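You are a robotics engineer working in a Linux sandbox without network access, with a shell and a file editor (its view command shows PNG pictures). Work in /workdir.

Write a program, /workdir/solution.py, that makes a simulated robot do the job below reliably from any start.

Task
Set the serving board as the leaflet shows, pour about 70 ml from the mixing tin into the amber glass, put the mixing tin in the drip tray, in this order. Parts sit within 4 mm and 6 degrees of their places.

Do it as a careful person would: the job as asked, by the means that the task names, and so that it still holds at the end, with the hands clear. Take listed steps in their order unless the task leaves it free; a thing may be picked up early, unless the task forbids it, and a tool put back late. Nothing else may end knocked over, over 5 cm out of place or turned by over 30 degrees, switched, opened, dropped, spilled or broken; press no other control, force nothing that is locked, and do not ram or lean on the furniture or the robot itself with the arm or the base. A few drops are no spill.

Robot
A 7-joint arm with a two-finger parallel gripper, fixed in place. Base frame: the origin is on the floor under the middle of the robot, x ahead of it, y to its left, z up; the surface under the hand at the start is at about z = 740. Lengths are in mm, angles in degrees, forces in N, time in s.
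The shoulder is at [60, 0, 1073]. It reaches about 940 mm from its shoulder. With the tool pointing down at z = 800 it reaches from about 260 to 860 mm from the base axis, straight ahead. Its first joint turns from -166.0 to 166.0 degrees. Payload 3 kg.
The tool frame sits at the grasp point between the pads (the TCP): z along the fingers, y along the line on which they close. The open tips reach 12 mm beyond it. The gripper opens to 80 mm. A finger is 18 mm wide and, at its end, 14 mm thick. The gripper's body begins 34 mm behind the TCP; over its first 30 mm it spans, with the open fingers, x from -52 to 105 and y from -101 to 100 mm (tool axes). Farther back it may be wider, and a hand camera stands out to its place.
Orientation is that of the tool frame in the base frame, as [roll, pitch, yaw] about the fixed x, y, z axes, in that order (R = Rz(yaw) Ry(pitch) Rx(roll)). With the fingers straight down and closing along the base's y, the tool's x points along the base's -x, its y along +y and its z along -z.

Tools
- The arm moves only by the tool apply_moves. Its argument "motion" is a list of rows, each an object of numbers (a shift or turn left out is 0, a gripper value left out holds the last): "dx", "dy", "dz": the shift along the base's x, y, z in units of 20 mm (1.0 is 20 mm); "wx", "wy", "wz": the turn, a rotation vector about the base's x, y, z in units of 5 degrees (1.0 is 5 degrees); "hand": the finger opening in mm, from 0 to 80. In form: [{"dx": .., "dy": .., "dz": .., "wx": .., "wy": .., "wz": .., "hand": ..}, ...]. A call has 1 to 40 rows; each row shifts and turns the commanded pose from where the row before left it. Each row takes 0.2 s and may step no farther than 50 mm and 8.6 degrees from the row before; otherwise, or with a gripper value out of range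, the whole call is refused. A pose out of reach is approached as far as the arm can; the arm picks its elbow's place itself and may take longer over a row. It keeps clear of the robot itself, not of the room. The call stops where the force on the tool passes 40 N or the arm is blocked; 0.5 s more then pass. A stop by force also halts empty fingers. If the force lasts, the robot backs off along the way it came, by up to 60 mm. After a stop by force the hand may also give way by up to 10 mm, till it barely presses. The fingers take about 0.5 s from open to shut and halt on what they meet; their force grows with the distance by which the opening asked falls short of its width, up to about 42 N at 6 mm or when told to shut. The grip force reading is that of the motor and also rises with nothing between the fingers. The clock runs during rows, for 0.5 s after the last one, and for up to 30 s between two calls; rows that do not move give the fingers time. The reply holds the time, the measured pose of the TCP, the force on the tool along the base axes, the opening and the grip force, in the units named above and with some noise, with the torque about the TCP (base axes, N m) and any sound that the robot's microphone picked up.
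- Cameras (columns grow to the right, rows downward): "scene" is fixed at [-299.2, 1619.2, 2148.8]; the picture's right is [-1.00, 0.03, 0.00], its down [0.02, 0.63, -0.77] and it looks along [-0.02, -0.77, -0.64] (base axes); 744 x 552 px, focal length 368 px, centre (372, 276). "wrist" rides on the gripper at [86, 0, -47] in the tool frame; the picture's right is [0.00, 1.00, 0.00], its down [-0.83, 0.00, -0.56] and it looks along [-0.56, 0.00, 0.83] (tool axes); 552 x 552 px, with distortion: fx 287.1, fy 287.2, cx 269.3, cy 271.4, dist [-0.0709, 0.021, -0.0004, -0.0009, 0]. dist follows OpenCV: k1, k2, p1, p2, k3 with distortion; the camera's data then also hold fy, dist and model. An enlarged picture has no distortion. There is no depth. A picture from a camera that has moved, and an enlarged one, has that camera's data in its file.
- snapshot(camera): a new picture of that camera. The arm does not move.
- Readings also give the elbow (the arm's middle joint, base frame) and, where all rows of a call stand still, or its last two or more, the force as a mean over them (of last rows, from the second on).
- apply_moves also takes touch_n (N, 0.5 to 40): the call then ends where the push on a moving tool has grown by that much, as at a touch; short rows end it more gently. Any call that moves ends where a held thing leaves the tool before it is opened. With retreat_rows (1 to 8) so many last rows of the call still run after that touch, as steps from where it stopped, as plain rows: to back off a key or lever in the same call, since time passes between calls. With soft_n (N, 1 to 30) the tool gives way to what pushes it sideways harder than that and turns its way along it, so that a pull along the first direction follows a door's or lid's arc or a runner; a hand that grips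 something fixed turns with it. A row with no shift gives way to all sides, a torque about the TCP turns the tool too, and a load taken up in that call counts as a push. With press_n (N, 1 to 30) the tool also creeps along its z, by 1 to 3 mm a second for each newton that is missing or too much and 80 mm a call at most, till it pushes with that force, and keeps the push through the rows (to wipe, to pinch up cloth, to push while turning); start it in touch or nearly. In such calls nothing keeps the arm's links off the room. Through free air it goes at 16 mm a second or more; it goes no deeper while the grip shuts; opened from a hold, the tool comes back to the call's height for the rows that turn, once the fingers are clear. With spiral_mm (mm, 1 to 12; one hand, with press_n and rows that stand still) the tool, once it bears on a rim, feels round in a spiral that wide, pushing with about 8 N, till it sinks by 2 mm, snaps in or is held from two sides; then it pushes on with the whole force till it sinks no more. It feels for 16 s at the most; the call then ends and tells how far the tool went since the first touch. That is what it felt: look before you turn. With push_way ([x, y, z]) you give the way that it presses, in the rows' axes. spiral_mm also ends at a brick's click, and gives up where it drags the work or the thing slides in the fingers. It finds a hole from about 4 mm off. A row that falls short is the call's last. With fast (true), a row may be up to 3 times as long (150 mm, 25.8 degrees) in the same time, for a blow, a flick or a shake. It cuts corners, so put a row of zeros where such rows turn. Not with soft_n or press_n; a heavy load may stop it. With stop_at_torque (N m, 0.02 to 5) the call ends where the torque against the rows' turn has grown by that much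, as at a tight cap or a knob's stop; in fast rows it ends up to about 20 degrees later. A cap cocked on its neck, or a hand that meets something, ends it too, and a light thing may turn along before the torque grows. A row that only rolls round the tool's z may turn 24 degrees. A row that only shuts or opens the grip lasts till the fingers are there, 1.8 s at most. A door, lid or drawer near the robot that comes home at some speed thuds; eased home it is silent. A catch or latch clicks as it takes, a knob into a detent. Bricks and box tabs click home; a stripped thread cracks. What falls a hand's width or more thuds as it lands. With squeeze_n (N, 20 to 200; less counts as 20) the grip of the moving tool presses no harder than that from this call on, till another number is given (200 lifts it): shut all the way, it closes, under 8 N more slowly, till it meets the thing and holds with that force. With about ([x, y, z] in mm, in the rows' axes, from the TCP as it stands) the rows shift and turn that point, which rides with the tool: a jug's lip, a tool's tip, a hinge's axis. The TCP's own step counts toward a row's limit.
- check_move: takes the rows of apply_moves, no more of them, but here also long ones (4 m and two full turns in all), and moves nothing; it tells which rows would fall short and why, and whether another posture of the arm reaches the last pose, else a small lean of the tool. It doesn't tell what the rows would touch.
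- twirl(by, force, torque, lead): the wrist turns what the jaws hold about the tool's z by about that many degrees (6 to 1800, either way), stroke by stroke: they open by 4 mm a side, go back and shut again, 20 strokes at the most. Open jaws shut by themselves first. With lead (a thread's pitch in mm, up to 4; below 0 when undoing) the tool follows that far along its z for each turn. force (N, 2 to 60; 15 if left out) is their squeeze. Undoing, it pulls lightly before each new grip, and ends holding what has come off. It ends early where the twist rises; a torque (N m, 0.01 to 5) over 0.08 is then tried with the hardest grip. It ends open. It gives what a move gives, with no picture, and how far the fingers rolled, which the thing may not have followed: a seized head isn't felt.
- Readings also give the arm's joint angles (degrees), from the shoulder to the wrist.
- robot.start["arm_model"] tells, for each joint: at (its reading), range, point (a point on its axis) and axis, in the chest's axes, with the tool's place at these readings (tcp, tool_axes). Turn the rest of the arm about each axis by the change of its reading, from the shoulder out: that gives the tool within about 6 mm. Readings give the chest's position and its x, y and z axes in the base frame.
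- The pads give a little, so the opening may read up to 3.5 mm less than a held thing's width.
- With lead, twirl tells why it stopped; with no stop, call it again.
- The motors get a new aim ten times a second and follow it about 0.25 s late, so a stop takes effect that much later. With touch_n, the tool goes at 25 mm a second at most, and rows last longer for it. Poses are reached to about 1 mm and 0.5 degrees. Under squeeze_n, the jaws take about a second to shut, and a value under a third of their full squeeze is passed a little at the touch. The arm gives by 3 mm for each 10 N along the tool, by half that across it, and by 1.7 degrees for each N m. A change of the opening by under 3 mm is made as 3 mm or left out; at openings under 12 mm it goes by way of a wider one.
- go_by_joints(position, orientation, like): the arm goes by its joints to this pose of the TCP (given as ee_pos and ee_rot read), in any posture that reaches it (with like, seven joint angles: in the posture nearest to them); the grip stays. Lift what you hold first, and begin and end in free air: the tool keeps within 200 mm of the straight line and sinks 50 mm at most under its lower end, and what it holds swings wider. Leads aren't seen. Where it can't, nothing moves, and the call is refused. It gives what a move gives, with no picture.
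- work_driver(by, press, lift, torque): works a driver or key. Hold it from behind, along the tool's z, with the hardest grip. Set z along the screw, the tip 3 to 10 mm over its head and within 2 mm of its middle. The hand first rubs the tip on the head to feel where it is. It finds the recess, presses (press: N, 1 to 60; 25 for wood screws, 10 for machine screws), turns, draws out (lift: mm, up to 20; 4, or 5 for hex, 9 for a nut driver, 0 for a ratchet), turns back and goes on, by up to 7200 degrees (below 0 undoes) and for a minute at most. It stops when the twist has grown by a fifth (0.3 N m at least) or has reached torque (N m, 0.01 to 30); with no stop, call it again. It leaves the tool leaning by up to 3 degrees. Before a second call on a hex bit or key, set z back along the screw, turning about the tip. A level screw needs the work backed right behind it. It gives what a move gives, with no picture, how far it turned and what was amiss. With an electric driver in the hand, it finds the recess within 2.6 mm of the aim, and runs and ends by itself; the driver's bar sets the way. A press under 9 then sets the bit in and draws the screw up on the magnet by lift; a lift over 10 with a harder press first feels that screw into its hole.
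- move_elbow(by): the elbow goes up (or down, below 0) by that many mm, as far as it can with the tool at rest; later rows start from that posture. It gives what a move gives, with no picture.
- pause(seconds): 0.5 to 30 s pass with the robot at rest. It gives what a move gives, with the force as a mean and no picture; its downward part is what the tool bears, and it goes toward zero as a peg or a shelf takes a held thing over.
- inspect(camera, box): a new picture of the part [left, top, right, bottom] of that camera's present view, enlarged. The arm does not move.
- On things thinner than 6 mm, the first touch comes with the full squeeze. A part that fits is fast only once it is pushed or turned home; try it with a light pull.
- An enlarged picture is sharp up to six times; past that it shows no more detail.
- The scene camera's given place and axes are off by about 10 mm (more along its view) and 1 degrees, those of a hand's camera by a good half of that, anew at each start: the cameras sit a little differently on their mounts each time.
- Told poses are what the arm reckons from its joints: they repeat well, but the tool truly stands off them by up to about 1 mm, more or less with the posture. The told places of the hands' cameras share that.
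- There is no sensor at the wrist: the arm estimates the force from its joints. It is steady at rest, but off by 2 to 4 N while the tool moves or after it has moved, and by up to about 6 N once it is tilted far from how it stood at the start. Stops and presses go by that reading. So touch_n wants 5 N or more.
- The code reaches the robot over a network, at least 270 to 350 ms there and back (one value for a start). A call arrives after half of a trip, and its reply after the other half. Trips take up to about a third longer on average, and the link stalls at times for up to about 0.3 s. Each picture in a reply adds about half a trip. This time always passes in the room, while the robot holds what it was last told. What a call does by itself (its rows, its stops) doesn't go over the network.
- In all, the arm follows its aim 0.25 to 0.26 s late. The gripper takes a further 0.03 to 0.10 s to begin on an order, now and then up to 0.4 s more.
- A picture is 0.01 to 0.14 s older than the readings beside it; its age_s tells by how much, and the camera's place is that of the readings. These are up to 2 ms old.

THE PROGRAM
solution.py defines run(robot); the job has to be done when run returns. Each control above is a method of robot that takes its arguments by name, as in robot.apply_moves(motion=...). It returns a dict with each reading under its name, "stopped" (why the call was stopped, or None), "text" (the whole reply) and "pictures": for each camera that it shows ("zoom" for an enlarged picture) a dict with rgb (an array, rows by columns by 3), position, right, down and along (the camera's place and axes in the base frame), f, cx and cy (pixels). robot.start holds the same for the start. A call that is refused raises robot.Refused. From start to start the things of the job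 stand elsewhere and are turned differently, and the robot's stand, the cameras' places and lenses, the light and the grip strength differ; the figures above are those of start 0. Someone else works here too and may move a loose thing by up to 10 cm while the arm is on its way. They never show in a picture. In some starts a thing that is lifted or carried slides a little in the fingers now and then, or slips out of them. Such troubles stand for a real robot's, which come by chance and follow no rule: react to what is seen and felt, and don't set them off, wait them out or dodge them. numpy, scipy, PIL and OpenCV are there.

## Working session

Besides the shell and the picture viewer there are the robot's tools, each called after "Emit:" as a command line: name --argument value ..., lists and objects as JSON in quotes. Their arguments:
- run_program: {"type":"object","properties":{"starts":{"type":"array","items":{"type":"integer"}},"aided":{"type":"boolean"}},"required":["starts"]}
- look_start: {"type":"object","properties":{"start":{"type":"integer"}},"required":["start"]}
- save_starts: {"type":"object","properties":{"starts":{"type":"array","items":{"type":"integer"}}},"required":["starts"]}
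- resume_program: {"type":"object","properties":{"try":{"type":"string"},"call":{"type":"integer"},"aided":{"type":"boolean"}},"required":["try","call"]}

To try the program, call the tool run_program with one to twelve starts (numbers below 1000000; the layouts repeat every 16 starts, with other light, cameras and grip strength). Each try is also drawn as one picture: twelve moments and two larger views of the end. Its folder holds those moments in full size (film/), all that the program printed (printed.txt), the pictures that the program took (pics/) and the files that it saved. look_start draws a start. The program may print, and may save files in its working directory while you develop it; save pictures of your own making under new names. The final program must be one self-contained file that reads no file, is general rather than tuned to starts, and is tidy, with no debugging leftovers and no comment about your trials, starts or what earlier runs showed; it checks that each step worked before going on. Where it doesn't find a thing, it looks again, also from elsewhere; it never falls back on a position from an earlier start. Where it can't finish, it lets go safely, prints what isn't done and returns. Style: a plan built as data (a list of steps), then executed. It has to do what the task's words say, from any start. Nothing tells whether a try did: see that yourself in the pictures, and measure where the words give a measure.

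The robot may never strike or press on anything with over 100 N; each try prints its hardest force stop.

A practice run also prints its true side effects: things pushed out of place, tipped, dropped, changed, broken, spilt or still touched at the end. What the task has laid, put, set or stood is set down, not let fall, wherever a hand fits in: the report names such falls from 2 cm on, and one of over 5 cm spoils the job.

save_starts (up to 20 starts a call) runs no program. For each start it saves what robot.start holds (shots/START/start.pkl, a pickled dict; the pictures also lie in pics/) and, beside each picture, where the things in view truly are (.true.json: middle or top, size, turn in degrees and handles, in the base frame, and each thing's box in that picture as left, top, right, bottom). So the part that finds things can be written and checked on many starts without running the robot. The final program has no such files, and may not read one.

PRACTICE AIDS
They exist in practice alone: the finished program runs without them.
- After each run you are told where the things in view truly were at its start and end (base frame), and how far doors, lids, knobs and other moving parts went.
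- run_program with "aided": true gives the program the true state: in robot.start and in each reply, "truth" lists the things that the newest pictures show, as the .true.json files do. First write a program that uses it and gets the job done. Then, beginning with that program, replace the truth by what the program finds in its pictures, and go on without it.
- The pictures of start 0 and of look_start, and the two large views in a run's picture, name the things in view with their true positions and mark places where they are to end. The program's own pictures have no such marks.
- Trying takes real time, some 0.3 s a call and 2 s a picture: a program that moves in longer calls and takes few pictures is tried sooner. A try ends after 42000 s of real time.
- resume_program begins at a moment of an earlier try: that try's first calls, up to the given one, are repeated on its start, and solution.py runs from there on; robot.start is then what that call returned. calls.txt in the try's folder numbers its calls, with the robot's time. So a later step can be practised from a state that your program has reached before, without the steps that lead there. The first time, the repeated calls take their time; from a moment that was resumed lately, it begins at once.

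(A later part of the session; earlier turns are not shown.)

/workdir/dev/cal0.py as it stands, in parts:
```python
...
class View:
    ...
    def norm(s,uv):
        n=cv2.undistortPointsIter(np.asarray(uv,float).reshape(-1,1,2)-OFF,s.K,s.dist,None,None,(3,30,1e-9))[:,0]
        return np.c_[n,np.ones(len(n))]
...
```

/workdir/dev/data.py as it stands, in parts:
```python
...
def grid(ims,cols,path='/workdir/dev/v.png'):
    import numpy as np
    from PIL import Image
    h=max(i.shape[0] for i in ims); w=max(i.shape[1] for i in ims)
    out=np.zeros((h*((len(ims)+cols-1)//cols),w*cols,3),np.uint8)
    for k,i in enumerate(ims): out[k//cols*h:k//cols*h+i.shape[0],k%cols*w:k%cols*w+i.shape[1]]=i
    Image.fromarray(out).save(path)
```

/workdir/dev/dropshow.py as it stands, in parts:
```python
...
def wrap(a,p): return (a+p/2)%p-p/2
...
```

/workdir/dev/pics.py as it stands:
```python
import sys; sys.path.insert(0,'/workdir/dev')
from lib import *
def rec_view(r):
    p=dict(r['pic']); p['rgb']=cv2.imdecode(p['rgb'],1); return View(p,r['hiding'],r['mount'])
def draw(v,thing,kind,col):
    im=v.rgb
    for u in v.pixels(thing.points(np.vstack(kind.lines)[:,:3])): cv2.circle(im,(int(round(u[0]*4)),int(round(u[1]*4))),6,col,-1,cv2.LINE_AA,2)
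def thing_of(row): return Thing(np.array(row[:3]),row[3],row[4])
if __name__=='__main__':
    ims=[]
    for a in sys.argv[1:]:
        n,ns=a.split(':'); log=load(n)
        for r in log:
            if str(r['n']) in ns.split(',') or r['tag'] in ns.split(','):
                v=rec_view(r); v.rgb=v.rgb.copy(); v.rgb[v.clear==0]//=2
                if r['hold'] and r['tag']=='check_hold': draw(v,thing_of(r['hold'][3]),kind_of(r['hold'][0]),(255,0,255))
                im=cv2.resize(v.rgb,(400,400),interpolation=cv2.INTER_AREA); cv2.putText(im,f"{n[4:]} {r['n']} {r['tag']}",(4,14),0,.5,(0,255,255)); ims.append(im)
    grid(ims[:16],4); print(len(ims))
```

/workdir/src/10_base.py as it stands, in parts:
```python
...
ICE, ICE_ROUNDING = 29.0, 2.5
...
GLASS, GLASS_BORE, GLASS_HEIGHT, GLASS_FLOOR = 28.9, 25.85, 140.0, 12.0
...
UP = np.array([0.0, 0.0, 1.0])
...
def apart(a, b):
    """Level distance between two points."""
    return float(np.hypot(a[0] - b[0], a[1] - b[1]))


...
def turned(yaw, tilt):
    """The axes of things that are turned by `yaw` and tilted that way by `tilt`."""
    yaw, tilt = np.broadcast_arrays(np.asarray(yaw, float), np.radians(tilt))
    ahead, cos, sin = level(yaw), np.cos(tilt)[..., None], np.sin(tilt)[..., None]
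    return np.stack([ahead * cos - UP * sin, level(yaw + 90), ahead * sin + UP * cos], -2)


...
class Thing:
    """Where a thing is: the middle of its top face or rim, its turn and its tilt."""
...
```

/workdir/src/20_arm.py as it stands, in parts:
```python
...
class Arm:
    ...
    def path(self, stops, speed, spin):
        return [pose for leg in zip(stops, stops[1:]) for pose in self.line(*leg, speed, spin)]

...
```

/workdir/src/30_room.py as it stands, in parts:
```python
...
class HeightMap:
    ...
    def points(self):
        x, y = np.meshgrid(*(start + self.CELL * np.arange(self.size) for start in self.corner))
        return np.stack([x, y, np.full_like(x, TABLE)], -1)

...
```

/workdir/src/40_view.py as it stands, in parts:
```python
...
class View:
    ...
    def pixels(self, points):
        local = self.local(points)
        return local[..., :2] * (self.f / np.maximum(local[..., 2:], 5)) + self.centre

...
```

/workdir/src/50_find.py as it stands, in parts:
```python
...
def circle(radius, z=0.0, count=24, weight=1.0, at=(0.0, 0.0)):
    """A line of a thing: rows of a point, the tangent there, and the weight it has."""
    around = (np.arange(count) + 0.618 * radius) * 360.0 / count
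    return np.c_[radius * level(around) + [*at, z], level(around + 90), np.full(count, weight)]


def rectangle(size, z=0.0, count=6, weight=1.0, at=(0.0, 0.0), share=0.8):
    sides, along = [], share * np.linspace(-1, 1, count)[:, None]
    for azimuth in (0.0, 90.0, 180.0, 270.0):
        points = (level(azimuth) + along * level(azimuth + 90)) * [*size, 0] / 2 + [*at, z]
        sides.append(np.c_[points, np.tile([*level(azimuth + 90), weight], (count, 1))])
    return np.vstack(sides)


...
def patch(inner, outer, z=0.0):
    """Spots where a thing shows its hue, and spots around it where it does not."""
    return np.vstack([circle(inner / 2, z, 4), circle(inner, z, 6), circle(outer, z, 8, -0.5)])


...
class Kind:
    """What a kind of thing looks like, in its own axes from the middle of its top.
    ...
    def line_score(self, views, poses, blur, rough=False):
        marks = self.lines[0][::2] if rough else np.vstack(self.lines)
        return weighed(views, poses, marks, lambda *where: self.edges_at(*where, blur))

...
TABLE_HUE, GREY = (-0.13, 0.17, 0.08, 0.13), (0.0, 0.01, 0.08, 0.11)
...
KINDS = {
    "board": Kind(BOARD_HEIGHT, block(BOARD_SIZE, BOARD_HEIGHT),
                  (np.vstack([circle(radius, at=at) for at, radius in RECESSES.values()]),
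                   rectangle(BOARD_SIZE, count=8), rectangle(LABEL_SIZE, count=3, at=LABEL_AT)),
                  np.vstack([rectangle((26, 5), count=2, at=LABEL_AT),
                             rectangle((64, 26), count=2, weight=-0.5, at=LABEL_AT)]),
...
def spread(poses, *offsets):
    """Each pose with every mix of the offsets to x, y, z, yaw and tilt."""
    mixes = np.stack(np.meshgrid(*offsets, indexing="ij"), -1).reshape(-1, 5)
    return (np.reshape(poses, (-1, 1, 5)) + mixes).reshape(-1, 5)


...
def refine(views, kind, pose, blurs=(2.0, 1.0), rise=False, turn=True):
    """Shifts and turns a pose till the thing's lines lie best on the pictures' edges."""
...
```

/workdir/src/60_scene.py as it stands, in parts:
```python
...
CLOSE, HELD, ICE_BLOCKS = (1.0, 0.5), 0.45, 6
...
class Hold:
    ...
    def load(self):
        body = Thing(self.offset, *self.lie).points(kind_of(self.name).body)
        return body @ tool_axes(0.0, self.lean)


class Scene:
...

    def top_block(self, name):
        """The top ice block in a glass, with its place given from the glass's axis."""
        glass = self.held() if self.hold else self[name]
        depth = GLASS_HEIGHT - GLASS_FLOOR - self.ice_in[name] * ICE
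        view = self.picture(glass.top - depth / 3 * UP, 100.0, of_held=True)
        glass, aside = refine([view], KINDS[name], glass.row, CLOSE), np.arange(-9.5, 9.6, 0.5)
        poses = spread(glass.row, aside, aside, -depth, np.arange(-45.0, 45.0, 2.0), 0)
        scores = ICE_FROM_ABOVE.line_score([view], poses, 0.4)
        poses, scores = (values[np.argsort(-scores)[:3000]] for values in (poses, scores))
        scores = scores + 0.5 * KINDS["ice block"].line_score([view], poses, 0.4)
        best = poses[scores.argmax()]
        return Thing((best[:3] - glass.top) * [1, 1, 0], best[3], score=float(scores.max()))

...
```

```bash
cd /workdir; for s in 2 4 6 8; do echo == $s; grep -E "block (held|down)|take .*glass" runs/029_start$s/printed.txt | cut -c1-110; done
```

```text
== 2
   [48|23] take soda glass [ 0.   0.  18.6] lean 10 turn 157 lie (0.0, 0.0)
   [115|52] take amber glass [ 0.   0.  18.6] lean 10 turn -39 lie (0.0, 0.0)
   [209|106] block down 1.28 0.4,-3.2/-1 true 0,-3/0
   [209|106] take amber glass [ 0.   0.  12.3] lean 40 turn 62 lie (0.0, 0.0)
   [259|127] block held 0.50 8.5,-0.4/3 true 9,-0/2
   [263|130] block held 0.93 -3.2,0.0/1 true -3,1/2
   [267|133] block held 0.79 3.3,1.1/3 true -1,1/2
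   [270|136] block held 0.81 0.8,0.8/5 true -1,1/2
   [293|151] block down 1.28 1.8,-2.5/1 true 3,-3/2
   [293|151] take amber glass [ 0.   0.  12.3] lean 40 turn 62 lie (0.0, 0.0)
   [338|173] block held 0.47 9.5,-0.2/3 true 9,-1/2
   [342|176] block held 0.78 -0.8,0.8/3 true -3,1/2
   [368|193] block down 1.39 3.2,-2.5/3 true 4,-2/3
   [368|193] take amber glass [ 0.   0.  17.6] lean 20 turn -118 lie (0.0, 0.0)
   [415|213] block held 0.42 9.2,0.8/3 true 8,0/2
   [419|216] block held 0.41 -4.4,0.7/-1 true 5,-0/2
   [423|219] block held 0.46 8.1,-0.6/5 true 7,-1/2
   [427|222] block held 0.50 4.3,-0.2/3 true 4,0/2
   [432|225] block held 0.49 0.5,0.2/3 true 0,0/2
   [455|240] block down 1.40 0.4,-1.8/3 true 1,-1/3
   [497|265] block down 1.24 -3.2,-3.2/11 true 1,-1/3 -3,-3/12
   [497|265] take amber glass [ 0.   0.  12.3] lean 40 turn 62 lie (0.0, 0.0)
   [551|289] block held 0.63 7.0,1.1/13 true 8,0/2 8,0/3
   [571|294] block held 0.63 7.5,1.3/15 true 8,0/2 8,0/2
   [591|299] block held 0.64 7.0,1.1/13 true 8,0/3 8,0/2
   [611|304] block held 0.67 6.8,1.6/13 true 8,0/2 8,0/1
   [616|307] block held 0.89 6.6,-1.1/1 true 4,-1/2 4,-1/1
   [621|310] block held 1.00 -2.1,-0.1/1 true -2,0/2 -2,0/1
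   [625|313] block held 0.83 3.5,0.6/1 true 1,1/2 1,1/1
   [628|316] block held 1.06 -4.3,0.3/1 true -4,-0/2 -4,1/1
   [632|319] block held 0.96 -1.7,0.5/3 true -2,0/3 -2,0/1
   [637|322] block held 0.98 -0.6,0.3/1 true -2,0/3 -2,0/1
   [660|337] block down 1.38 2.1,-1.4/1 true 1,-1/2 1,-1/1
   [714|367] block down 1.25 5.3,3.2/-1 true 1,-1/2 1,-1/1 5,4/0
   [714|367] take amber glass [ 0.   0.  12.3] lean 40 turn 62 lie (0.0, 0.0)
   [766|389] block held 0.91 8.4,-0.1/3 true 8,-1/5 8,-1/4 8,0/4
   [770|392] block held 0.87 4.7,-0.1/3 true 8,0/5 4,0/4 5,1/4
   [775|395] block held 1.05 1.0,0.3/3 true 8,-1/5 3,-0/4 1,1/4
   [800|412] block down 1.25 -0.7,-2.1/3 true -7,-1/5 -4,-2/4 -1,-2/4
   [845|439] block down 1.40 -1.8,-2.5/-1 true -1,-3/-1
   [845|439] take soda glass [ 0.   0.  17.6] lean 20 turn -126 lie (0.0, 0.0)
   [886|457] block held 0.76 9.5,0.5/3 true 8,0/2
   [890|460] block held 0.73 -5.7,0.6/3 true -7,1/1
   [894|463] block held 0.90 -6.2,0.5/1 true -6,1/1
   [899|466] block held 0.82 -2.1,0.2/1 true -3,0/2
   [904|469] block held 0.80 1.5,0.2/-1 true 1,0/2
   [908|472] block held 0.64 -3.5,-0.6/1 true -4,-1/2
   [911|475] block held 0.81 -2.0,-0.3/1 true -2,-0/2
   [916|478] block held 0.89 -1.5,-0.3/1 true -1,-0/2
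   [921|481] block held 0.83 -1.5,-0.2/1 true -2,-0/2
   [926|484] block held 0.80 -0.4,-0.6/1 true 0,0/2
   [953|501] block down 1.40 0.0,-0.7/1 true 0,-1/1
   [992|525] block down 1.42 1.4,-2.1/-1 true 0,-1/1 2,-2/0
   [1029|551] block down 1.22 3.2,5.3/11 true 0,-1/1 1,-3/-1 4,5/11
   [1029|551] take soda glass [ 0.   0.  17.6] lean 20 turn -126 lie (0.0, 0.0)
   [1074|572] block held 0.62 9.5,0.5/5 true 8,0/2 8,0/2 8,1/4
   [1094|577] block held 0.59 9.5,0.5/5 true 9,0/1 9,0/2 9,1/3
   [1114|582] block held 0.56 9.0,0.4/3 true 8,0/2 8,0/2 8,0/3
   [1118|585] block held 0.59 -0.6,0.4/5 true -1,-0/2 -1,1/2 -1,1/3
   [1145|603] block down 1.29 -0.7,0.7/3 true -1,1/1 -1,1/2 -1,1/3
== 4
   [49|23] take soda glass [ 0.   0.  18.6] lean 10 turn -77 lie (0.0, 0.0)
   [113|50] take amber glass [ 0.   0.  18.6] lean 10 turn -174 lie (0.0, 0.0)
   [207|108] block down 1.17 0.3,2.5/5 true -0,3/3
   [207|108] take amber glass [ 0.   0.  17.6] lean 20 turn 71 lie (0.0, 0.0)
   [260|130] block held 0.51 -0.2,-0.7/43 true 8,-1/-2
   [280|135] block held 0.50 0.4,-0.9/-43 true 8,-1/-1
   [300|140] block held 0.53 -2.2,0.0/43 true 8,-1/-1
   [321|145] block held 0.52 0.4,-0.9/-41 true 8,-1/-1
   [346|161] block down 1.15 -7.8,-0.7/-3 true -8,-1/-1
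   [346|161] take amber glass [ 0.   0.  17.6] lean 20 turn 71 lie (0.0, 0.0)
   [390|181] block held 0.48 -1.1,-1.1/43 true 8,-1/-2
   [410|186] block held 0.49 -1.8,-0.9/43 true 8,-1/-1
   [430|191] block held 0.53 -0.9,-0.4/43 true 8,-1/-0
   [451|196] block held 0.49 -1.4,-0.7/43 true 8,0/-1
   [455|199] block held 0.46 7.6,-0.8/-3 true 8,-1/-1
   [459|202] block held 0.69 2.2,-2.3/3 true 3,0/-1
   [464|205] block held 0.74 1.8,-1.4/5 true 3,-1/-1
   [469|208] block held 0.78 -3.6,1.6/-1 true -2,2/-1
   [473|211] block held 0.69 -1.1,-1.1/-1 true -0,1/-1
   [478|214] block held 0.57 2.1,3.8/-5 true 3,3/-1
   [482|217] block held 0.50 2.3,2.2/1 true 3,3/-1
   [486|220] block held 0.57 0.9,0.4/-1 true 3,1/-1
   [512|236] block down 1.29 -2.8,-3.5/-1 true -3,-4/-1
   [512|236] take amber glass [ 0.   0.  17.6] lean 20 turn -109 lie (0.0, 0.0)
   [559|256] block held 0.54 7.2,0.1/-3 true 7,-1/-1
   [563|259] block held 0.72 4.0,0.8/-1 true 4,1/-1
   [568|262] block held 0.49 1.6,2.4/1 true 1,-0/-1
   [573|265] block held 0.45 -0.0,-2.2/-1 true 1,-2/-1
   [577|268] block held 0.53 0.9,2.7/-1 true 0,4/-1
   [581|271] block held 0.43 0.0,3.4/-1 true 0,2/-1
   [586|274] block held 0.57 -0.7,-2.0/-1 true 0,-3/-1
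   [590|277] block held 0.44 1.1,-1.1/-3 true 1,0/-1
   [595|280] block held 0.68 0.0,2.2/-1 true 1,0/-1
   [599|283] block held 0.52 0.2,0.7/-3 true 1,0/-1
   [648|302] block down 1.03 -0.7,-0.7/-1 true -1,-1/-1
   [692|329] block down 1.07 4.6,4.6/-11 true -1,-1/-1 4,4/-10
   [692|329] take amber glass [ 0.   0.  17.6] lean 20 turn 71 lie (0.0, 0.0)
   [743|351] block held 0.81 8.3,-2.1/-1 true 8,-1/-3 8,-1/-2
   [748|354] block held 0.77 -1.6,-0.2/-3 true -1,0/-3 -2,1/-2
   [752|357] block held 0.88 -1.1,0.0/-3 true -2,1/-3 -2,1/-2
   [777|374] block down 1.28 2.5,-2.5/-3 true 2,-2/-3 2,-2/-2
   [777|374] take amber glass [ 0.   0.  17.6] lean 20 turn 71 lie (0.0, 0.0)
   [822|396] block held 0.83 8.0,-1.7/-9 true 8,-1/-4 8,-1/-8
   [842|401] block held 0.79 7.8,-2.3/-1 true 8,-1/-3 8,-1/-3
   [847|404] block held 0.70 9.4,-2.1/-7 true 3,0/-3 2,-0/-3
   [852|407] block held 0.75 6.0,1.3/-9 true -0,1/-3 -1,0/-3
   [857|410] block held 0.77 -4.5,-2.2/-5 true -5,-0/-3 -6,-1/-3
   [861|413] block held 0.71 0.2,1.8/-3 true 1,3/-3 0,2/-3
   [866|416] block held 0.78 0.2,-2.7/-3 true 0,-1/-3 1,-2/-3
   [870|419] block held 0.71 6.5,-0.7/-9 true 0,1/-3 0,1/-3
   [874|422] block held 0.79 -4.0,0.3/-5 true -2,2/-3 -3,2/-3
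   [878|425] block held 0.79 0.7,-0.2/-5 true 2,1/-3 2,1/-3
   [902|441] block down 1.38 -1.1,-1.8/-3 true -1,-1/-3 -1,-1/-3
   [948|467] block down 1.11 4.9,2.1/3 true -1,-1/-3 -1,-1/-3 5,2/2
   [948|467] take amber glass [ 0.   0.  17.6] lean 20 turn 71 lie (0.0, 0.0)
   [1000|490] block held 0.68 8.7,-1.9/1 true 8,-1/-1 8,-1/-1 8,-1/-2
   [1004|493] block held 0.64 8.6,4.1/1 true -2,1/-1 -2,1/-1 -2,1/-2
   [1010|496] block held 0.89 -7.0,-1.6/-3 true -7,-2/-1 -7,-2/-1 -7,-1/-2
   [1014|499] block held 0.87 -0.0,-1.1/1 true -0,1/-1 -0,1/-1 -0,1/-1
   [1039|516] block down 1.36 1.1,-1.8/-1 true 1,-1/-1 1,-1/-1 1,-1/-1
   [1085|544] block down 1.28 -2.5,-1.8/1 true -2,-2/0
   [1085|544] take soda glass [ 0.   0.  17.6] lean 20 turn -118 lie (0.0, 0.0)
   [1131|566] block held 0.74 6.4,-2.2/-1 true 9,-0/0
   [1135|569] block held 0.86 -3.0,2.7/-1 true -2,4/2
   [1139|572] block held 0.91 -2.6,3.4/1 true -1,4/1
   [1144|575] block held 0.94 -1.9,2.6/-1 true -1,3/0
   [1149|578] block held 0.83 -0.8,0.8/-1 true 0,3/1
   [1175|595] block down 1.27 -0.3,3.2/1 true -1,4/1
   [1175|595] take soda glass [ 0.   0.  17.6] lean 20 turn -118 lie (0.0, 0.0)
   [1219|614] block held 0.81 6.5,-0.6/1 true 8,-1/0
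   [1224|617] block held 0.63 9.8,0.4/7 true 4,0/1
   [1231|620] block held 0.73 2.1,0.1/1 true 2,1/1
   [1237|623] block held 0.91 -4.9,0.6/1 true -4,1/1
   [1241|626] block held 1.15 2.7,-0.2/1 true 3,-0/1
   [1245|629] block held 0.75 1.0,0.3/1 true 2,1/1
   [1272|647] block down 1.36 1.8,-0.4/1 true 2,1/1
   [1313|675] block down 1.06 -3.5,5.7/-33 true 2,1/1 -3,6/-33
   [1313|675] take soda glass [ 0.   0.  17.6] lean 20 turn -118 lie (0.0, 0.0)
   [1357|695] block held 0.98 6.9,-2.1/-15 true 7,0/4 8,-2/-15
   [1378|700] block held 0.98 7.7,-2.9/-13 true 8,0/-2 8,-2/-13
   [1398|705] block held 0.89 7.7,-1.3/-1 true 7,0/1 7,0/1
   [1402|708] block held 0.95 -0.3,1.0/1 true -1,2/1 -1,2/1
   [1428|725] block down 1.20 -0.4,1.1/1 true -1,1/1 -1,1/-0
   [1467|751] block down 1.13 -0.3,7.4/9 true -1,1/1 -0,-8/4 -1,6/7
   [1467|751] take soda glass [ 0.   0.  17.6] lean 20 turn -117 lie (0.0, 0.0)
   [1512|773] block held 0.83 7.9,-0.2/-3 true 7,0/-1 8,0/-1 8,0/-1
   [1517|776] block held 0.63 6.3,-0.1/1 true 5,-0/-1 5,-0/-1 5,-0/-1
   [1522|779] block held 0.57 9.8,0.4/-5 true -0,1/-1 -0,1/-1 -0,1/-1
   [1527|782] block held 0.69 -6.9,0.5/-5 true -7,-0/-1 -7,-0/-1 -7,-0/-2
   [1531|785] block held 0.89 0.1,-0.5/-5 true 0,0/-1 0,0/-1 0,0/-2
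   [1555|800] block down 1.00 0.0,-0.7/-1 true 0,0/-1 0,0/-1 1,-1/-2
== 6
   [48|24] take soda glass [ 0.   0.  18.6] lean 10 turn -128 lie (0.0, 0.0)
   [113|53] take amber glass [ 0.   0.  17.6] lean 20 turn -21 lie (0.0, 0.0)
   [215|109] block down 1.22 3.1,0.6/0 true 3,0/-0
   [215|109] take amber glass [ 0.   0.  15.6] lean 30 turn 72 lie (0.0, 0.0)
   [266|131] block held 0.45 3.2,-0.4/1 true 9,-1/0
   [271|134] block held 0.42 -2.2,1.6/13 true 7,-0/0
   [275|137] block held 0.35 -2.0,2.3/13 true 8,-1/0
   [280|140] block held 0.42 3.9,-0.5/1 true 8,0/-0
   [284|143] block held 0.42 4.5,-7.2/-9 true 7,-0/-0
   [289|146] block held 0.51 1.7,-10.2/-11 true 3,6/0
   [294|149] block held 0.60 2.9,9.5/9 true 2,6/-1
   [299|152] block held 0.48 1.2,-1.0/-5 true 1,-1/-1
   [304|155] block held 0.52 -1.8,0.1/1 true -1,-1/-1
   [308|158] block held 0.44 4.0,0.2/3 true 3,-1/1
   [312|161] block held 0.45 -3.5,-5.7/-17 true 1,-0/1
   [334|176] block down 1.33 -1.4,-0.8/1 true -1,-2/1
   [381|203] block down 1.20 0.3,-4.2/11 true -1,-1/1 0,-4/9
   [381|203] take amber glass [ 0.   0.  15.6] lean 30 turn 72 lie (0.0, 0.0)
   [424|224] block held 0.44 8.3,-0.2/5 true 9,-1/0 9,-1/2
   [445|229] block held 0.46 7.9,-0.4/5 true 9,1/2 9,1/2
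   [465|234] block held 0.41 8.7,3.0/3 true 9,-0/2 9,-0/2
   [469|237] block held 0.66 3.9,-0.6/5 true 3,-1/2 3,-1/2
   [474|240] block held 0.57 3.3,-1.5/1 true 3,-1/2 3,-1/2
   [480|243] block held 0.67 -1.1,-0.1/3 true -1,-1/2 -1,0/2
   [504|260] block down 1.24 1.5,-0.6/1 true 1,-1/2 1,-1/2
   [558|288] block down 1.37 3.8,1.4/3 true 1,-1/2 1,-1/2 4,2/3
   [558|288] take amber glass [ 0.   0.  15.6] lean 30 turn 72 lie (0.0, 0.0)
   [610|311] block held 0.66 8.1,0.3/3 true 9,1/-3 9,1/-3 9,1/3
   [614|314] block held 0.77 2.9,0.0/3 true 2,0/-3 1,-0/-3 1,-0/3
   [620|317] block held 0.77 1.6,-0.8/1 true 3,-1/-3 1,-0/-3 2,-1/3
   [626|320] block held 0.96 -3.2,0.4/5 true -3,1/-3 -3,2/-3 -4,0/3
   [630|323] block held 0.91 -1.0,0.6/3 true -1,1/-3 -1,1/-3 -1,1/3
   [655|340] block down 1.22 1.5,-0.6/3 true 0,-1/-4 1,-1/2
   [702|368] block down 0.94 -0.9,-1.8/1 true -1,-2/-1
   [741|395] block down 0.80 -4.9,-0.4/-7 true -2,-7/-2 -5,0/-7
   [741|395] take soda glass [ 0.   0.  17.6] lean 20 turn -117 lie (0.0, 0.0)
   [788|417] block held 0.76 8.0,-1.1/-3 true 8,-0/-2 8,-0/-2
   [793|420] block held 0.71 4.3,0.1/-3 true 3,0/-2 3,1/-2
   [799|423] block held 0.78 1.4,0.6/-3 true 1,1/-2 1,1/-2
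   [804|426] block held 0.81 -0.7,0.3/-3 true 0,0/-2 -0,1/-2
   [828|442] block down 1.01 0.0,0.0/-3 true 1,1/-3 1,1/-3
   [867|467] block down 1.14 4.2,-3.6/13 true 1,1/-3 1,0/-3 4,-3/12
   [867|467] take soda glass [ 0.   0.  17.6] lean 20 turn -117 lie (0.0, 0.0)
   [914|489] block held 0.76 8.3,-0.4/-3 true 9,0/-2 9,-1/-2 9,-1/-2
   [918|492] block held 0.60 4.0,-0.5/-3 true 7,1/-2 4,-1/-2 3,-1/-2
   [923|495] block held 0.55 1.3,-0.5/-1 true 5,1/-2 0,-1/-2 0,-1/-2
   [928|498] block held 0.72 -0.8,0.7/-3 true 4,2/-2 -1,1/-2 -1,1/-2
   [954|515] block down 1.06 -1.1,0.3/-3 true 3,1/-2 -1,1/-2 -1,1/-2
== 8
   [50|24] take soda glass [ 0.   0.  17.6] lean 20 turn -41 lie (0.0, 0.0)
   [118|52] take amber glass [ 0.   0.  18.6] lean 10 turn 178 lie (0.0, 0.0)
   [211|108] block down 1.13 2.0,7.1/-0 true 1,7/0
   [211|108] take amber glass [ 0.   0.  12.3] lean 40 turn -22 lie (0.0, 0.0)
   [265|129] block held 0.62 4.1,-3.1/-19 true 9,0/2
   [285|134] block held 0.64 1.0,-2.3/-21 true 9,0/3
   [306|139] block held 0.62 1.3,-1.6/-21 true 9,0/2
   [327|144] block held 0.66 7.2,-0.1/1 true 8,0/2
   [332|147] block held 0.82 6.6,1.2/3 true 5,1/3
   [338|150] block held 1.01 -4.0,0.4/1 true -4,2/2
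   [342|153] block held 1.05 -2.4,0.6/1 true -2,1/0
   [347|156] block held 0.84 6.2,-0.6/-1 true 4,-1/0
   [352|159] block held 1.16 -6.2,1.7/1 true -6,2/0
   [356|162] block held 1.04 -5.5,1.4/1 true -5,2/0
   [362|165] block held 1.04 -4.2,0.9/1 true -4,2/0
   [367|168] block held 0.86 0.9,-0.7/1 true 1,-1/0
   [396|184] block down 1.24 -0.0,0.7/-1 true -0,1/0
   [445|211] block down 1.31 6.0,1.9/-5 true -1,1/1 6,2/-5
   [445|211] take amber glass [ 0.   0.  12.3] lean 40 turn -22 lie (0.0, 0.0)
   [502|234] block held 0.81 8.5,0.4/-1 true 9,0/1 9,0/-3
   [507|237] block held 1.14 2.0,0.3/-3 true 2,-0/1 3,-1/-3
   [512|240] block held 1.14 0.5,0.2/-3 true 0,-1/1 0,-1/-3
   [541|257] block down 1.27 0.3,1.1/-1 true -0,1/2 -0,1/-2
   [586|284] block down 1.27 -3.6,4.2/1 true -0,1/2 -0,3/-2 -4,5/1
   [586|284] take amber glass [ 0.   0.  12.3] lean 40 turn -22 lie (0.0, 0.0)
   [640|305] block held 0.98 7.6,0.1/3 true 8,0/5 8,0/5 9,0/5
   [645|308] block held 1.12 6.3,0.6/5 true 6,1/5 6,1/5 6,1/5
   [650|311] block held 1.24 0.5,0.2/5 true 1,0/5 1,0/5 1,0/5
   [679|328] block down 1.17 0.0,0.0/5 true -1,-0/5 -1,-1/5 -1,-1/5
   [679|328] take amber glass [ 0.   0.  17.6] lean 20 turn 158 lie (0.0, 0.0)
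   [733|350] block held 0.77 7.8,-0.4/3 true 9,1/1 9,1/1 9,1/1
   [738|353] block held 0.86 -1.5,1.0/3 true -1,2/1 -1,2/1 -1,2/1
   [742|356] block held 0.83 -1.7,1.4/-1 true -0,1/1 -0,1/1 -0,1/1
   [747|359] block held 0.75 -1.3,0.5/1 true -2,1/1 -0,1/1 -0,1/1
   [752|362] block held 0.82 -0.9,0.7/-1 true -0,1/1 1,0/1 1,0/1
   [782|379] block down 1.21 0.7,1.4/1 true -1,2/1 -0,1/1 -0,1/1
   [854|424] block down 1.22 1.8,-0.3/-0 true 2,-1/-0
   [908|453] block down 1.28 1.6,7.5/-0 true 1,-1/-0 2,6/0
   [908|453] take soda glass [ 0.   0.  17.6] lean 20 turn 162 lie (0.0, 0.0)
   [956|474] block held 0.91 6.7,0.2/-1 true 8,-0/-3 8,-0/-2
   [961|477] block held 1.19 0.7,-1.3/-3 true 2,-1/-3 2,-1/-3
   [966|480] block held 1.21 0.9,-0.7/-3 true 2,-1/-3 2,-1/-3
   [995|497] block down 1.20 1.8,-0.3/-4 true 2,-1/-3 1,0/-3
   [1043|525] block down 1.09 2.8,2.2/8 true 2,-1/-3 1,1/-3 2,2/8
   [1043|525] take soda glass [ 0.   0.  17.6] lean 20 turn 162 lie (0.0, 0.0)
   [1090|545] block held 0.79 7.1,0.4/1 true 9,0/-0 9,0/1 9,0/2
   [1095|548] block held 0.87 -0.9,-0.5/1 true 0,-1/-0 0,-1/1 0,0/2
   [1124|565] block down 0.95 -0.7,-0.0/1 true 0,0/-1 0,0/-0 0,0/2
```

```bash
cd /workdir; cat dev/replay.py dev/plan_test.py dev/data.py dev/ed.py; cat runs/027_start3/printed.txt | head -60
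```

```text
import sys; sys.path.insert(0,'/workdir/dev')
from pics import *
import pickle
class FakeRobot:
    Refused=RuntimeError
    def __init__(s,n):
        k=int(n.split('start')[1])%16; s.start=pickle.load(open(f'/workdir/shots/{k}/start.pkl','rb'))
def scene_at(n,call):
    log=[r for r in load(n) if r['n']<=call]; w=Worker(FakeRobot(n)); s=w.scene; r=log[-1]
    s.things={k:thing_of(v) for k,v in r['things'].items()}; s.mount=r['mount']
    last=max(i for i,x in enumerate(log) if x['tag']=='survey'); first=last
    while first and log[first-1]['tag']=='survey': first-=1
    views=[]
    for x in log[first:last+1]:
        if 'dist' in x['pic']: x=dict(x,mount=s.mount); views.append(rec_view(x))
    now=s.things; nxt=[x for x in load(n) if x['n']>log[last]['n'] and 'board' in x['things']]
    s.things={k:thing_of(v) for k,v in nxt[0]['things'].items()} if nxt else now
    s.map_clutter(views); s.things=now
    w.arm.reading=r['reading']; w.arm.aim=w.arm.measured()
    if r['hold']: s.hold=Hold(*r['hold'][:3])
    return w
def show_room(s,*without,file='/workdir/dev/v.png'):
    h=s.room(*without).heights; im=cv2.applyColorMap(np.clip((h-735)*1.5,0,255).astype(np.uint8),cv2.COLORMAP_JET); im[h==0]=40; im[(h==0)&s.table]=90
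    cv2.imwrite(file,cv2.resize(im[::-1],None,fx=1.3,fy=1.3,interpolation=cv2.INTER_NEAREST))
import sys; sys.path.insert(0,'/workdir/dev')
from lib import *
class R: pass
def scene_of(n):
    log=load(n); m=mount_of(n,log); T,ice=truth_of(log,11); r=R(); r.start=log[0]
    w=Worker(r); S=w.scene; V=[view_of(x,m) for x in log if x['tag']=='survey']
    S.identify(V,[],Thing(np.array(T['board']['centre'])+[8,-6,12],T['board']['yaw'])); S.map_clutter(V+[view_of(x,m) for x in log if x['tag']=='sweep'])
    return w,T,ice
def one(n):
    t0=time.time(); w,T,ice=scene_of(n); S,P=w.scene,w.planner
    errs={k:round(min(apart(kind_of(k).middle(t),x['centre']) for x in (ice if k.startswith('ice block') else [T[k]]))) for k,t in S.things.items()}
    out=f"{n[4:]:8} found {len(errs)} maxerr {max(errs.values())} {time.time()-t0:.0f}s\n    "; t0=time.time()
    for st in PLAN:
        if st.skill is Worker.pour:
            r,_,h,p=P.side_grip([S['mixing tin']]); out+=f"\n    side {r:.0f} turn {P.turn(p):.0f} pours "+str({k:(round(v[0]),round(wrap(v[1]-P.linkage.bearing(S['strainer'].top))),v[2]) for k,v in P.pours(h).items()})
            if r<7:
                sp=w.spots('mixing tin',S['board'].top)[:240]; r,pl,h,p=P.side_grip(sp[::1+len(sp)//80]); out+=f" staged {r:.0f} at {pl.top[:2]} top {P.top_grip('mixing tin',pl)[0]:.0f}"; S.things['mixing tin']=pl
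            w.arm.aim=(p.point,p.axes); S.hold=h; out+=f" tray direct {P.put_down([PLAN[-1].goal(S)],'drip tray')[0]:.0f} "; S.hold=None
            continue
        if st.skill is Worker.see_ice: continue
        g=st.goal(S); names=[k for k in S.things if k.rstrip(' 0123456789')==st.name]
        r,h,p=max((P.top_grip(k,g,st.onto) for k in names),key=lambda x:x[0])
        out+=f"{st.name[:3]} {r:.0f}/{p.lean:.0f}"+(f"T{h.lean:.0f}" if p.lean!=h.lean else '')+' '
        if r<3: out+=f"(no tin {P.top_grip(h.name,g,st.onto,'mixing tin')[0]:.0f}) "
        if st.skill is Worker.drop: del S.things[h.name]
        else: S.things[st.name]=g
    return out+f'{time.time()-t0:.0f}s'
if __name__=='__main__':
    from multiprocessing import Pool
    cv2.setNumThreads(1)
    with Pool(2) as p:
        for o in p.imap(one,[s for s in SETS if len(sys.argv)<2 or any(s.endswith('start'+a) for a in sys.argv[1:])]): print(o,flush=True)
import pickle
SETS=['009_start0','012_start17','009_start2','009_start3','012_start19','012_start20','012_start21','010_start22','012_start38','009_start7','010_start24','010_start25','012_start26','012_start27','010_start28','010_start29','010_start30','012_start31']
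def load(n): return pickle.load(open(f'/workdir/runs/{n}/log.pkl','rb'))
def grid(ims,cols,path='/workdir/dev/v.png'):
    import numpy as np
    from PIL import Image
    h=max(i.shape[0] for i in ims); w=max(i.shape[1] for i in ims)
    out=np.zeros((h*((len(ims)+cols-1)//cols),w*cols,3),np.uint8)
    for k,i in enumerate(ims): out[k//cols*h:k//cols*h+i.shape[0],k%cols*w:k%cols*w+i.shape[1]]=i
    Image.fromarray(out).save(path)
def sub(p,*pairs):
    p='/workdir/'+p; s=open(p).read()
    for a,b in pairs:
        assert s.count(a)==1,(p,a,s.count(a))
        s=s.replace(a,b)
    open(p,'w').write(s)
def between(p,a,b,new):
    p='/workdir/'+p; s=open(p).read(); i=s.index(a); j=s.index(b,i) if b else len(s)
    open(p,'w').write(s[:i]+new+s[j:])
ease 32.90863743642059
start          +1,-1/+1  +5,-0/+17  +0,-3/+1 | g 0 [0, 0, -54]
rock 25 1 10   +8,+0/-0  +8,+2/+15  +8,+1/+2 | g 0 [-1, 0, -55]
rock 25 1 10   +7,+0/-2  +8,+2/+6  +8,-0/-1 | g 0 [0, 0, -54]
rock 25 1 10   +8,+1/-0  +8,+1/+2  +8,+1/+1 | g 0 [0, 0, -55]
rock 25 1 5    +7,+0/+1  +7,+0/+2  +7,+1/+2 | g 0 [0, 0, -54]
rock 25 1 5    +8,-0/-0  +8,+1/+1  +8,+1/+1 | g 0 [-1, 0, -54]
rock 25 1 5    +8,-0/+1  +8,-0/+1  +9,-0/+1 | g 0 [-1, 0, -54]
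rock 25 2 4    +7,+0/+4  +7,+0/+4  +8,+1/+5 | g 0 [0, 1, -55]
rock 25 2 4    +8,-0/+2  +8,+1/+4  +8,+1/+4 | g 0 [-1, 0, -55]
rock 25 2 4    +7,+1/+1  +7,+1/-0  +8,+1/-0 | g 0 [0, 0, -54]
jerk -1,-0 36  +1,+0/+1  +1,+0/-0  +1,+0/-0 | g 0 [-1, 0, -55]
jerk -1,-0 36  -3,+1/+1  -3,+1/+1  -4,+1/+1 | g 0 [0, 0, -55]
jerk -1,-0 38  -8,+0/+1  -9,+0/-0  -9,+0/-0 | g 0 [0, 0, -54]
jerk -1,-0 40  -8,+0/-0  -9,+0/-0  -9,+0/-0 | g 0 [0, 0, -54]
jerk 1,0 36    -3,-0/-0  -3,-0/-0  -4,+0/-0 | g 0 [0, 0, -54]
jerk 0,1 36    -3,+3/+1  -3,+3/-0  -3,+3/-0 | g 0 [0, 0, -55]
jerk -0,-1 36  -3,+1/-0  -3,+1/-0  -4,+1/-1 | g 1 [0, 0, -55]
```

```bash
cd /workdir; cat > dev/held1.py <<'E'
import sys; sys.path.insert(0,'/workdir/dev')
from pics import *
def cases(runs):
    for n in runs:
        for r in load(n):
            if r['tag']=='top_block' and r['hold']:
                name=r['hold'][0]; g=thing_of(r['hold'][3]); T=r['truth']; tg=[t for t in T if t['name']==name][0]
                cs=sorted([t for t in T if t['name']=='ice block' and apart(t['centre'],tg['centre'])<25 and abs(t['centre'][2]-tg['centre'][2])<60],key=lambda t:t['centre'][2])
                yield n,r,name,g,tg,cs
if __name__=='__main__':
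    want={a.split(':')[0]:[int(x) for x in a.split(':')[1].split(',')] for a in sys.argv[1:]}; ims=[]
    for n,r,name,g,tg,cs in cases(want):
        if r['n'] not in want[n]: continue
        v=rec_view(r); g=refine([v],KINDS[name],g.row,CLOSE); depth=GLASS_HEIGHT-GLASS_FLOOR-len(cs)*ICE
        c=Thing(g.top+np.subtract(cs[-1]['centre'],tg['centre'])*[1,1,0]-depth*UP,cs[-1]['yaw'])
        m=v.pixels(g.top-(depth+10)*UP); s=v.f/np.linalg.norm(c.top-v.eye)*36
        M=np.array([[1,0,-(m[0]-s)],[0,1,-(m[1]-s)]])*(440/2/s)
        im=cv2.warpAffine(v.rgb,M,(440,440),flags=cv2.INTER_CUBIC).astype(np.float32); lo,hi=np.percentile(im,[2,99]); im=np.clip((im-lo)/(hi-lo)*255,0,255).astype(np.uint8)
        for p in c.points([(a*14.5,b*14.5,z) for a in(-1,1) for b in(-1,1) for z in (0,-29)]):
            u=M@np.r_[v.pixels(p),1]; cv2.circle(im,tuple(int(x) for x in u),2,(255,0,255),-1)
        cv2.putText(im,f"{n[4:]} {r['n']} n{len(cs)} px/mm {s/36:.1f}",(4,14),0,.5,(0,255,255)); ims.append(im)
    grid(ims,4)
E
python dev/held1.py 029_start2:127,130,133,176,307,313,392,395 029_start8:129,147,156,168
```

```text
(no output)
```

View /workdir/dev/v.png

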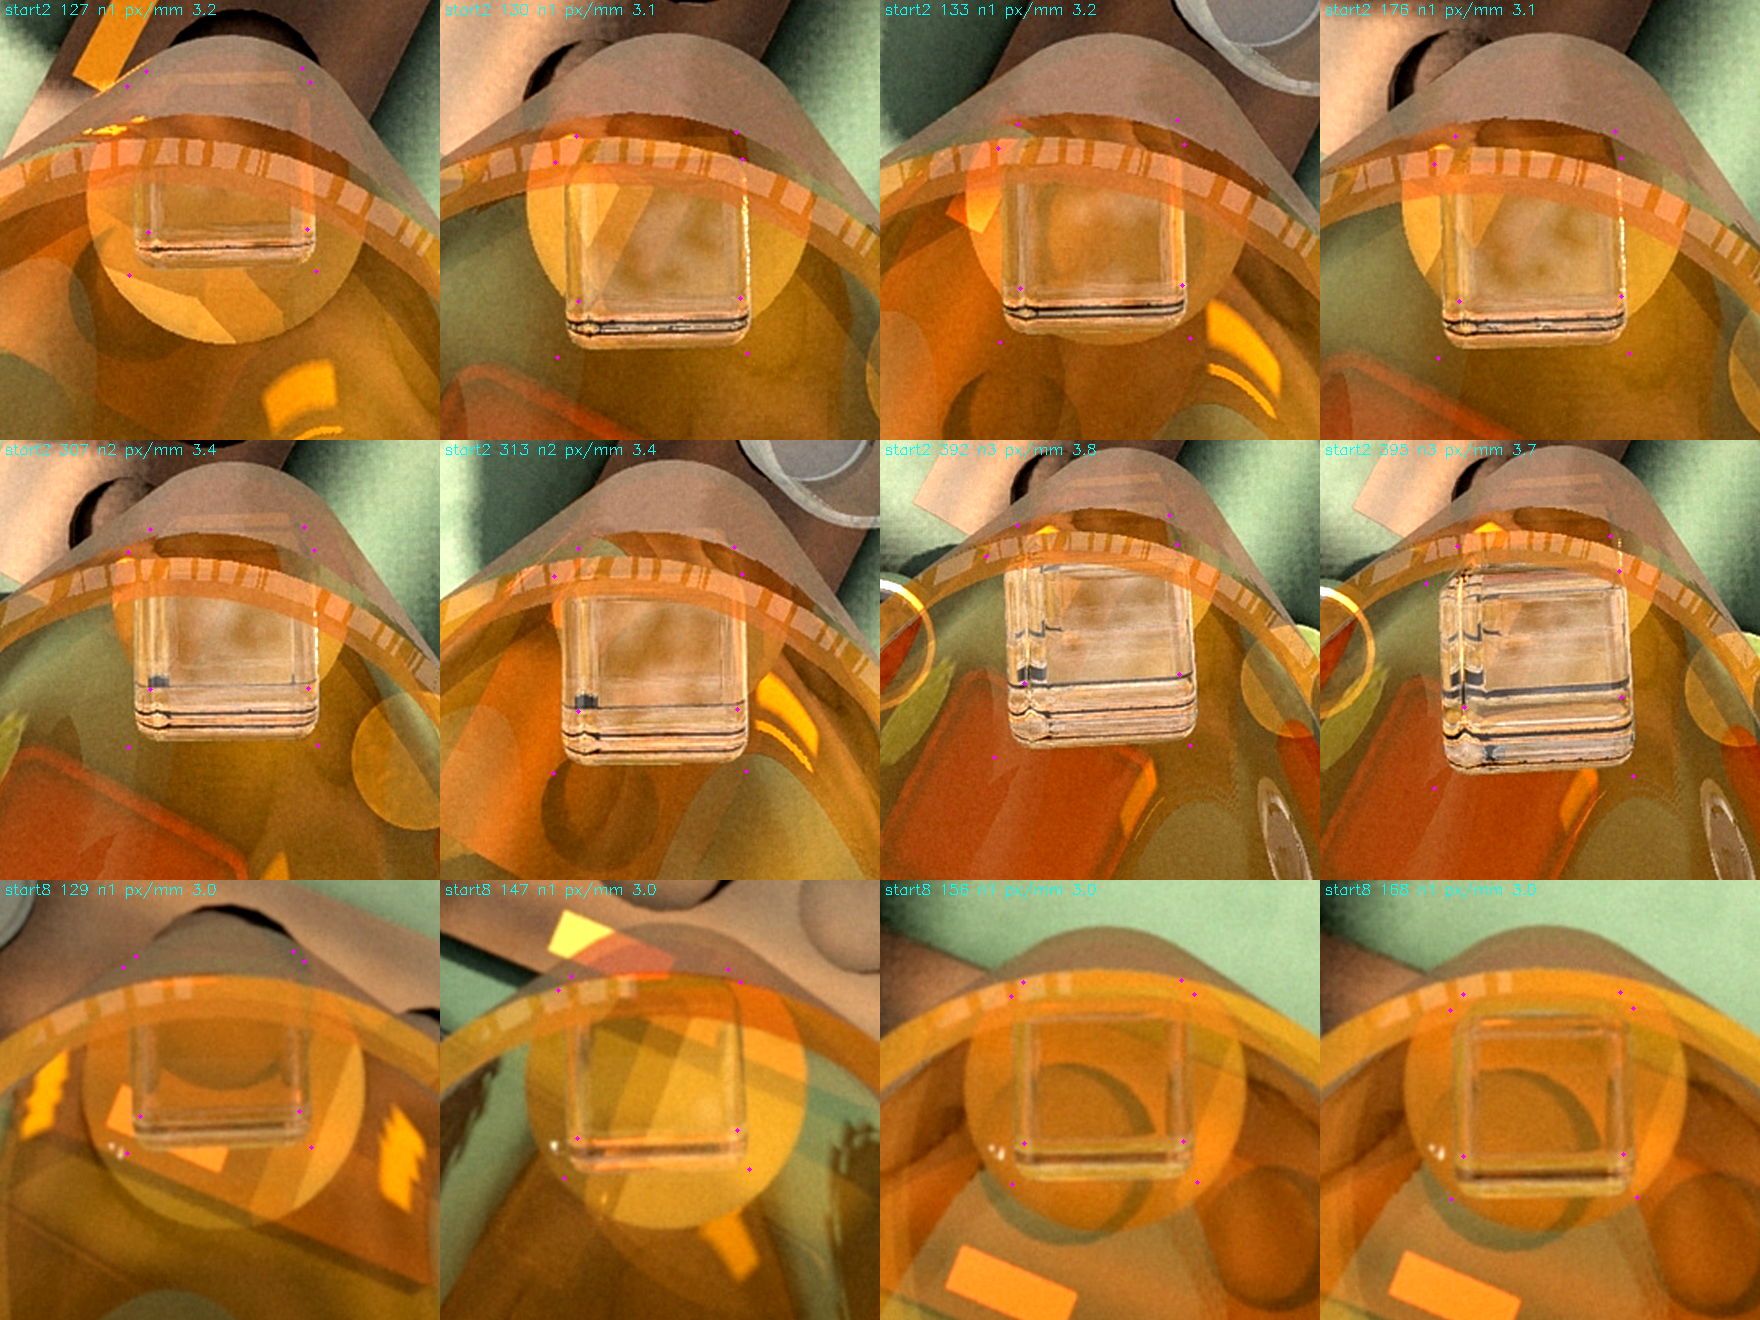

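```bash
cd /workdir; cat > dev/held2.py <<'E'
import sys; sys.path.insert(0,'/workdir/dev')
from held1 import *
from multiprocessing import Pool
def mk(w,ds,cnt=8):
    return Kind(ICE,None,(rectangle((ICE,ICE),-ICE_ROUNDING,cnt,share=0.75),*(rectangle((ICE+2*d,ICE+2*d),-ICE_ROUNDING,cnt,-w/len(ds),share=0.75*ICE/(ICE+2*d)) for d in ds)),patch(9,50),GREY,90.)
VAR={'plain':mk(0,(1,)),'a':mk(1,(1.5,3,4.5)),'b':mk(1.5,(1.2,2.2,3.2,4.2)),'c':mk(2,(1.2,2,2.8,3.6,4.4))}
def one(n):
    out=[]
    for n,r,name,g,tg,cs in cases([n]):
        v=rec_view(r); h=g.yaw; g=refine([v],KINDS[name],g.row,CLOSE); depth=GLASS_HEIGHT-GLASS_FLOOR-len(cs)*ICE; F=turned(h,0.)
        td=np.subtract(cs[-1]['centre'],tg['centre'])@F.T; ty=wrap(cs[-1]['yaw']-h,90)
        if abs(ty)>6 or abs(td[1])>3: continue
        L=spread(np.zeros(5),np.arange(-9.5,9.6,.33),np.arange(-3.5,3.6,.5),0,np.arange(-6,6.1,2),0); P=np.c_[g.top-depth*UP+L[:,:3]@F,h+L[:,3],0*L[:,3]]
        res={}
        for k,K in VAR.items():
            S=K.line_score([v],P,0.4); res[k]=(L[S.argmax(),0]-td[0],L[S.argmax(),1]-td[1],S.max())
        out.append((n,r['n'],name[:5],round(r['hold'][1]/10)*10,len(cs),td[0],res))
    return out
if __name__=='__main__':
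    cv2.setNumThreads(1)
    with Pool(2) as p: R=sum(p.map(one,[f'029_start{k}' for k in (2,4,6,8)]),[])
    for lean in (20,30,40):
        for k in VAR:
            e=np.array([x[6][k] for x in R if x[3]==lean]); print(lean,k,len(e),'bad',(abs(e[:,0])>1.8).sum(),'median x %.1f'%np.median(e[:,0]),'mad %.1f'%np.median(abs(e[:,0]-np.median(e[:,0]))),'y %.1f'%np.median(abs(e[:,1])))
    for x in R:
        if x[3]>=30 and any(abs(x[6][k][0])>1.8 for k in 'ab'): print(x[:5],'%.0f'%x[5],{k:np.round(v,1).tolist() for k,v in x[6].items()})
E
time python dev/held2.py
```

```text
20 plain 92 bad 25 median x 0.3 mad 0.9 y 0.7
20 a 92 bad 15 median x -0.1 mad 0.7 y 0.7
20 b 92 bad 19 median x -0.2 mad 0.8 y 0.6
20 c 92 bad 26 median x -0.3 mad 0.9 y 0.7
30 plain 20 bad 8 median x -0.7 mad 1.9 y 0.4
30 a 20 bad 9 median x -0.9 mad 1.4 y 0.4
30 b 20 bad 9 median x -1.0 mad 1.5 y 0.4
30 c 20 bad 10 median x -1.7 mad 2.0 y 0.5
40 plain 37 bad 16 median x 0.4 mad 1.6 y 0.4
40 a 37 bad 9 median x 0.0 mad 0.5 y 0.4
40 b 37 bad 7 median x -0.0 mad 0.6 y 0.4
40 c 37 bad 13 median x -0.3 mad 0.8 y 0.4
('029_start2', 127, 'amber', 40, 1) 9 {'plain': [0.1, -0.1, 0.3], 'a': [-0.2, -0.1, 0.3], 'b': [-14.4, -0.1, 0.3], 'c': [-14.4, -0.1, 0.3]}
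('029_start2', 133, 'amber', 40, 1) -1 {'plain': [4.3, 0.3, 0.6], 'a': [4.3, 0.3, 0.5], 'b': [4.6, 0.3, 0.4], 'c': [-4.6, 0.3, 0.4]}
('029_start2', 136, 'amber', 40, 1) -1 {'plain': [2.0, 0.3, 0.7], 'a': [2.0, 0.3, 0.5], 'b': [-1.3, -0.2, 0.4], 'c': [-4.9, -0.2, 0.4]}
('029_start2', 173, 'amber', 40, 1) 9 {'plain': [-11.4, 0.0, 0.3], 'a': [0.8, 0.5, 0.3], 'b': [-16.0, 0.5, 0.3], 'c': [-16.0, 0.5, 0.3]}
('029_start2', 299, 'amber', 40, 2) 8 {'plain': [-1.6, -0.9, 0.5], 'a': [-1.9, -0.4, 0.4], 'b': [-1.6, -0.9, 0.3], 'c': [-1.9, 3.1, 0.4]}
('029_start2', 307, 'amber', 40, 2) 4 {'plain': [2.3, -0.3, 0.7], 'a': [2.3, -0.3, 0.6], 'b': [2.3, -0.3, 0.5], 'c': [1.9, -0.3, 0.4]}
('029_start6', 131, 'amber', 30, 1) 9 {'plain': [-10.5, 0.5, 0.4], 'a': [-10.5, 0.5, 0.4], 'b': [-10.5, 0.5, 0.4], 'c': [-10.5, 0.5, 0.5]}
('029_start6', 134, 'amber', 30, 1) 7 {'plain': [-9.1, 0.2, 0.3], 'a': [-9.1, 0.7, 0.4], 'b': [-9.1, 0.7, 0.4], 'c': [-9.1, 0.7, 0.5]}
('029_start6', 137, 'amber', 30, 1) 8 {'plain': [-9.6, 1.1, 0.3], 'a': [-9.6, 1.1, 0.4], 'b': [-9.6, 1.1, 0.5], 'c': [-9.6, 1.1, 0.5]}
('029_start6', 140, 'amber', 30, 1) 8 {'plain': [-4.4, -0.8, 0.3], 'a': [-10.0, -0.3, 0.4], 'b': [-10.0, -0.8, 0.5], 'c': [-10.0, -0.8, 0.6]}
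('029_start6', 143, 'amber', 30, 1) 7 {'plain': [-9.4, 0.2, 0.3], 'a': [-9.8, 0.2, 0.4], 'b': [-9.4, 0.2, 0.4], 'c': [-9.4, 0.2, 0.5]}
('029_start6', 152, 'amber', 30, 1) 1 {'plain': [0.9, -0.2, 0.4], 'a': [-2.1, 0.3, 0.4], 'b': [-2.4, 0.3, 0.4], 'c': [-2.4, 0.3, 0.5]}
('029_start6', 158, 'amber', 30, 1) 3 {'plain': [1.3, 0.6, 0.3], 'a': [-4.3, 3.6, 0.3], 'b': [-4.0, 4.1, 0.3], 'c': [-4.3, 4.1, 0.4]}
('029_start6', 161, 'amber', 30, 1) 1 {'plain': [-3.0, 0.3, 0.3], 'a': [-3.0, 0.3, 0.4], 'b': [-2.6, 0.3, 0.4], 'c': [-2.6, 0.3, 0.5]}
('029_start6', 311, 'amber', 30, 3) 9 {'plain': [-0.6, -0.3, 0.5], 'a': [-10.2, -0.8, 0.5], 'b': [-10.2, -0.8, 0.5], 'c': [-10.2, -0.8, 0.5]}
('029_start8', 147, 'amber', 40, 1) 5 {'plain': [2.0, -0.1, 0.7], 'a': [2.0, -0.1, 0.6], 'b': [2.0, -0.1, 0.6], 'c': [2.0, -0.1, 0.6]}
('029_start8', 150, 'amber', 40, 1) -4 {'plain': [3.0, -0.6, 0.7], 'a': [3.0, -0.6, 0.5], 'b': [0.1, -0.6, 0.4], 'c': [11.3, -1.1, 0.3]}
('029_start8', 156, 'amber', 40, 1) 4 {'plain': [3.5, 0.1, 0.6], 'a': [3.8, 0.1, 0.5], 'b': [-0.5, 0.1, 0.5], 'c': [-0.5, 0.1, 0.4]}
('029_start8', 162, 'amber', 40, 1) -5 {'plain': [2.7, -0.6, 0.7], 'a': [2.4, -1.1, 0.5], 'b': [2.4, -1.1, 0.4], 'c': [12.9, -1.6, 0.4]}
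('029_start8', 165, 'amber', 40, 1) -4 {'plain': [2.7, -0.6, 0.7], 'a': [2.4, -0.6, 0.5], 'b': [2.7, -0.6, 0.4], 'c': [11.6, -1.1, 0.3]}
real	0m33.308s
user	0m55.610s
sys	0m1.426s
```

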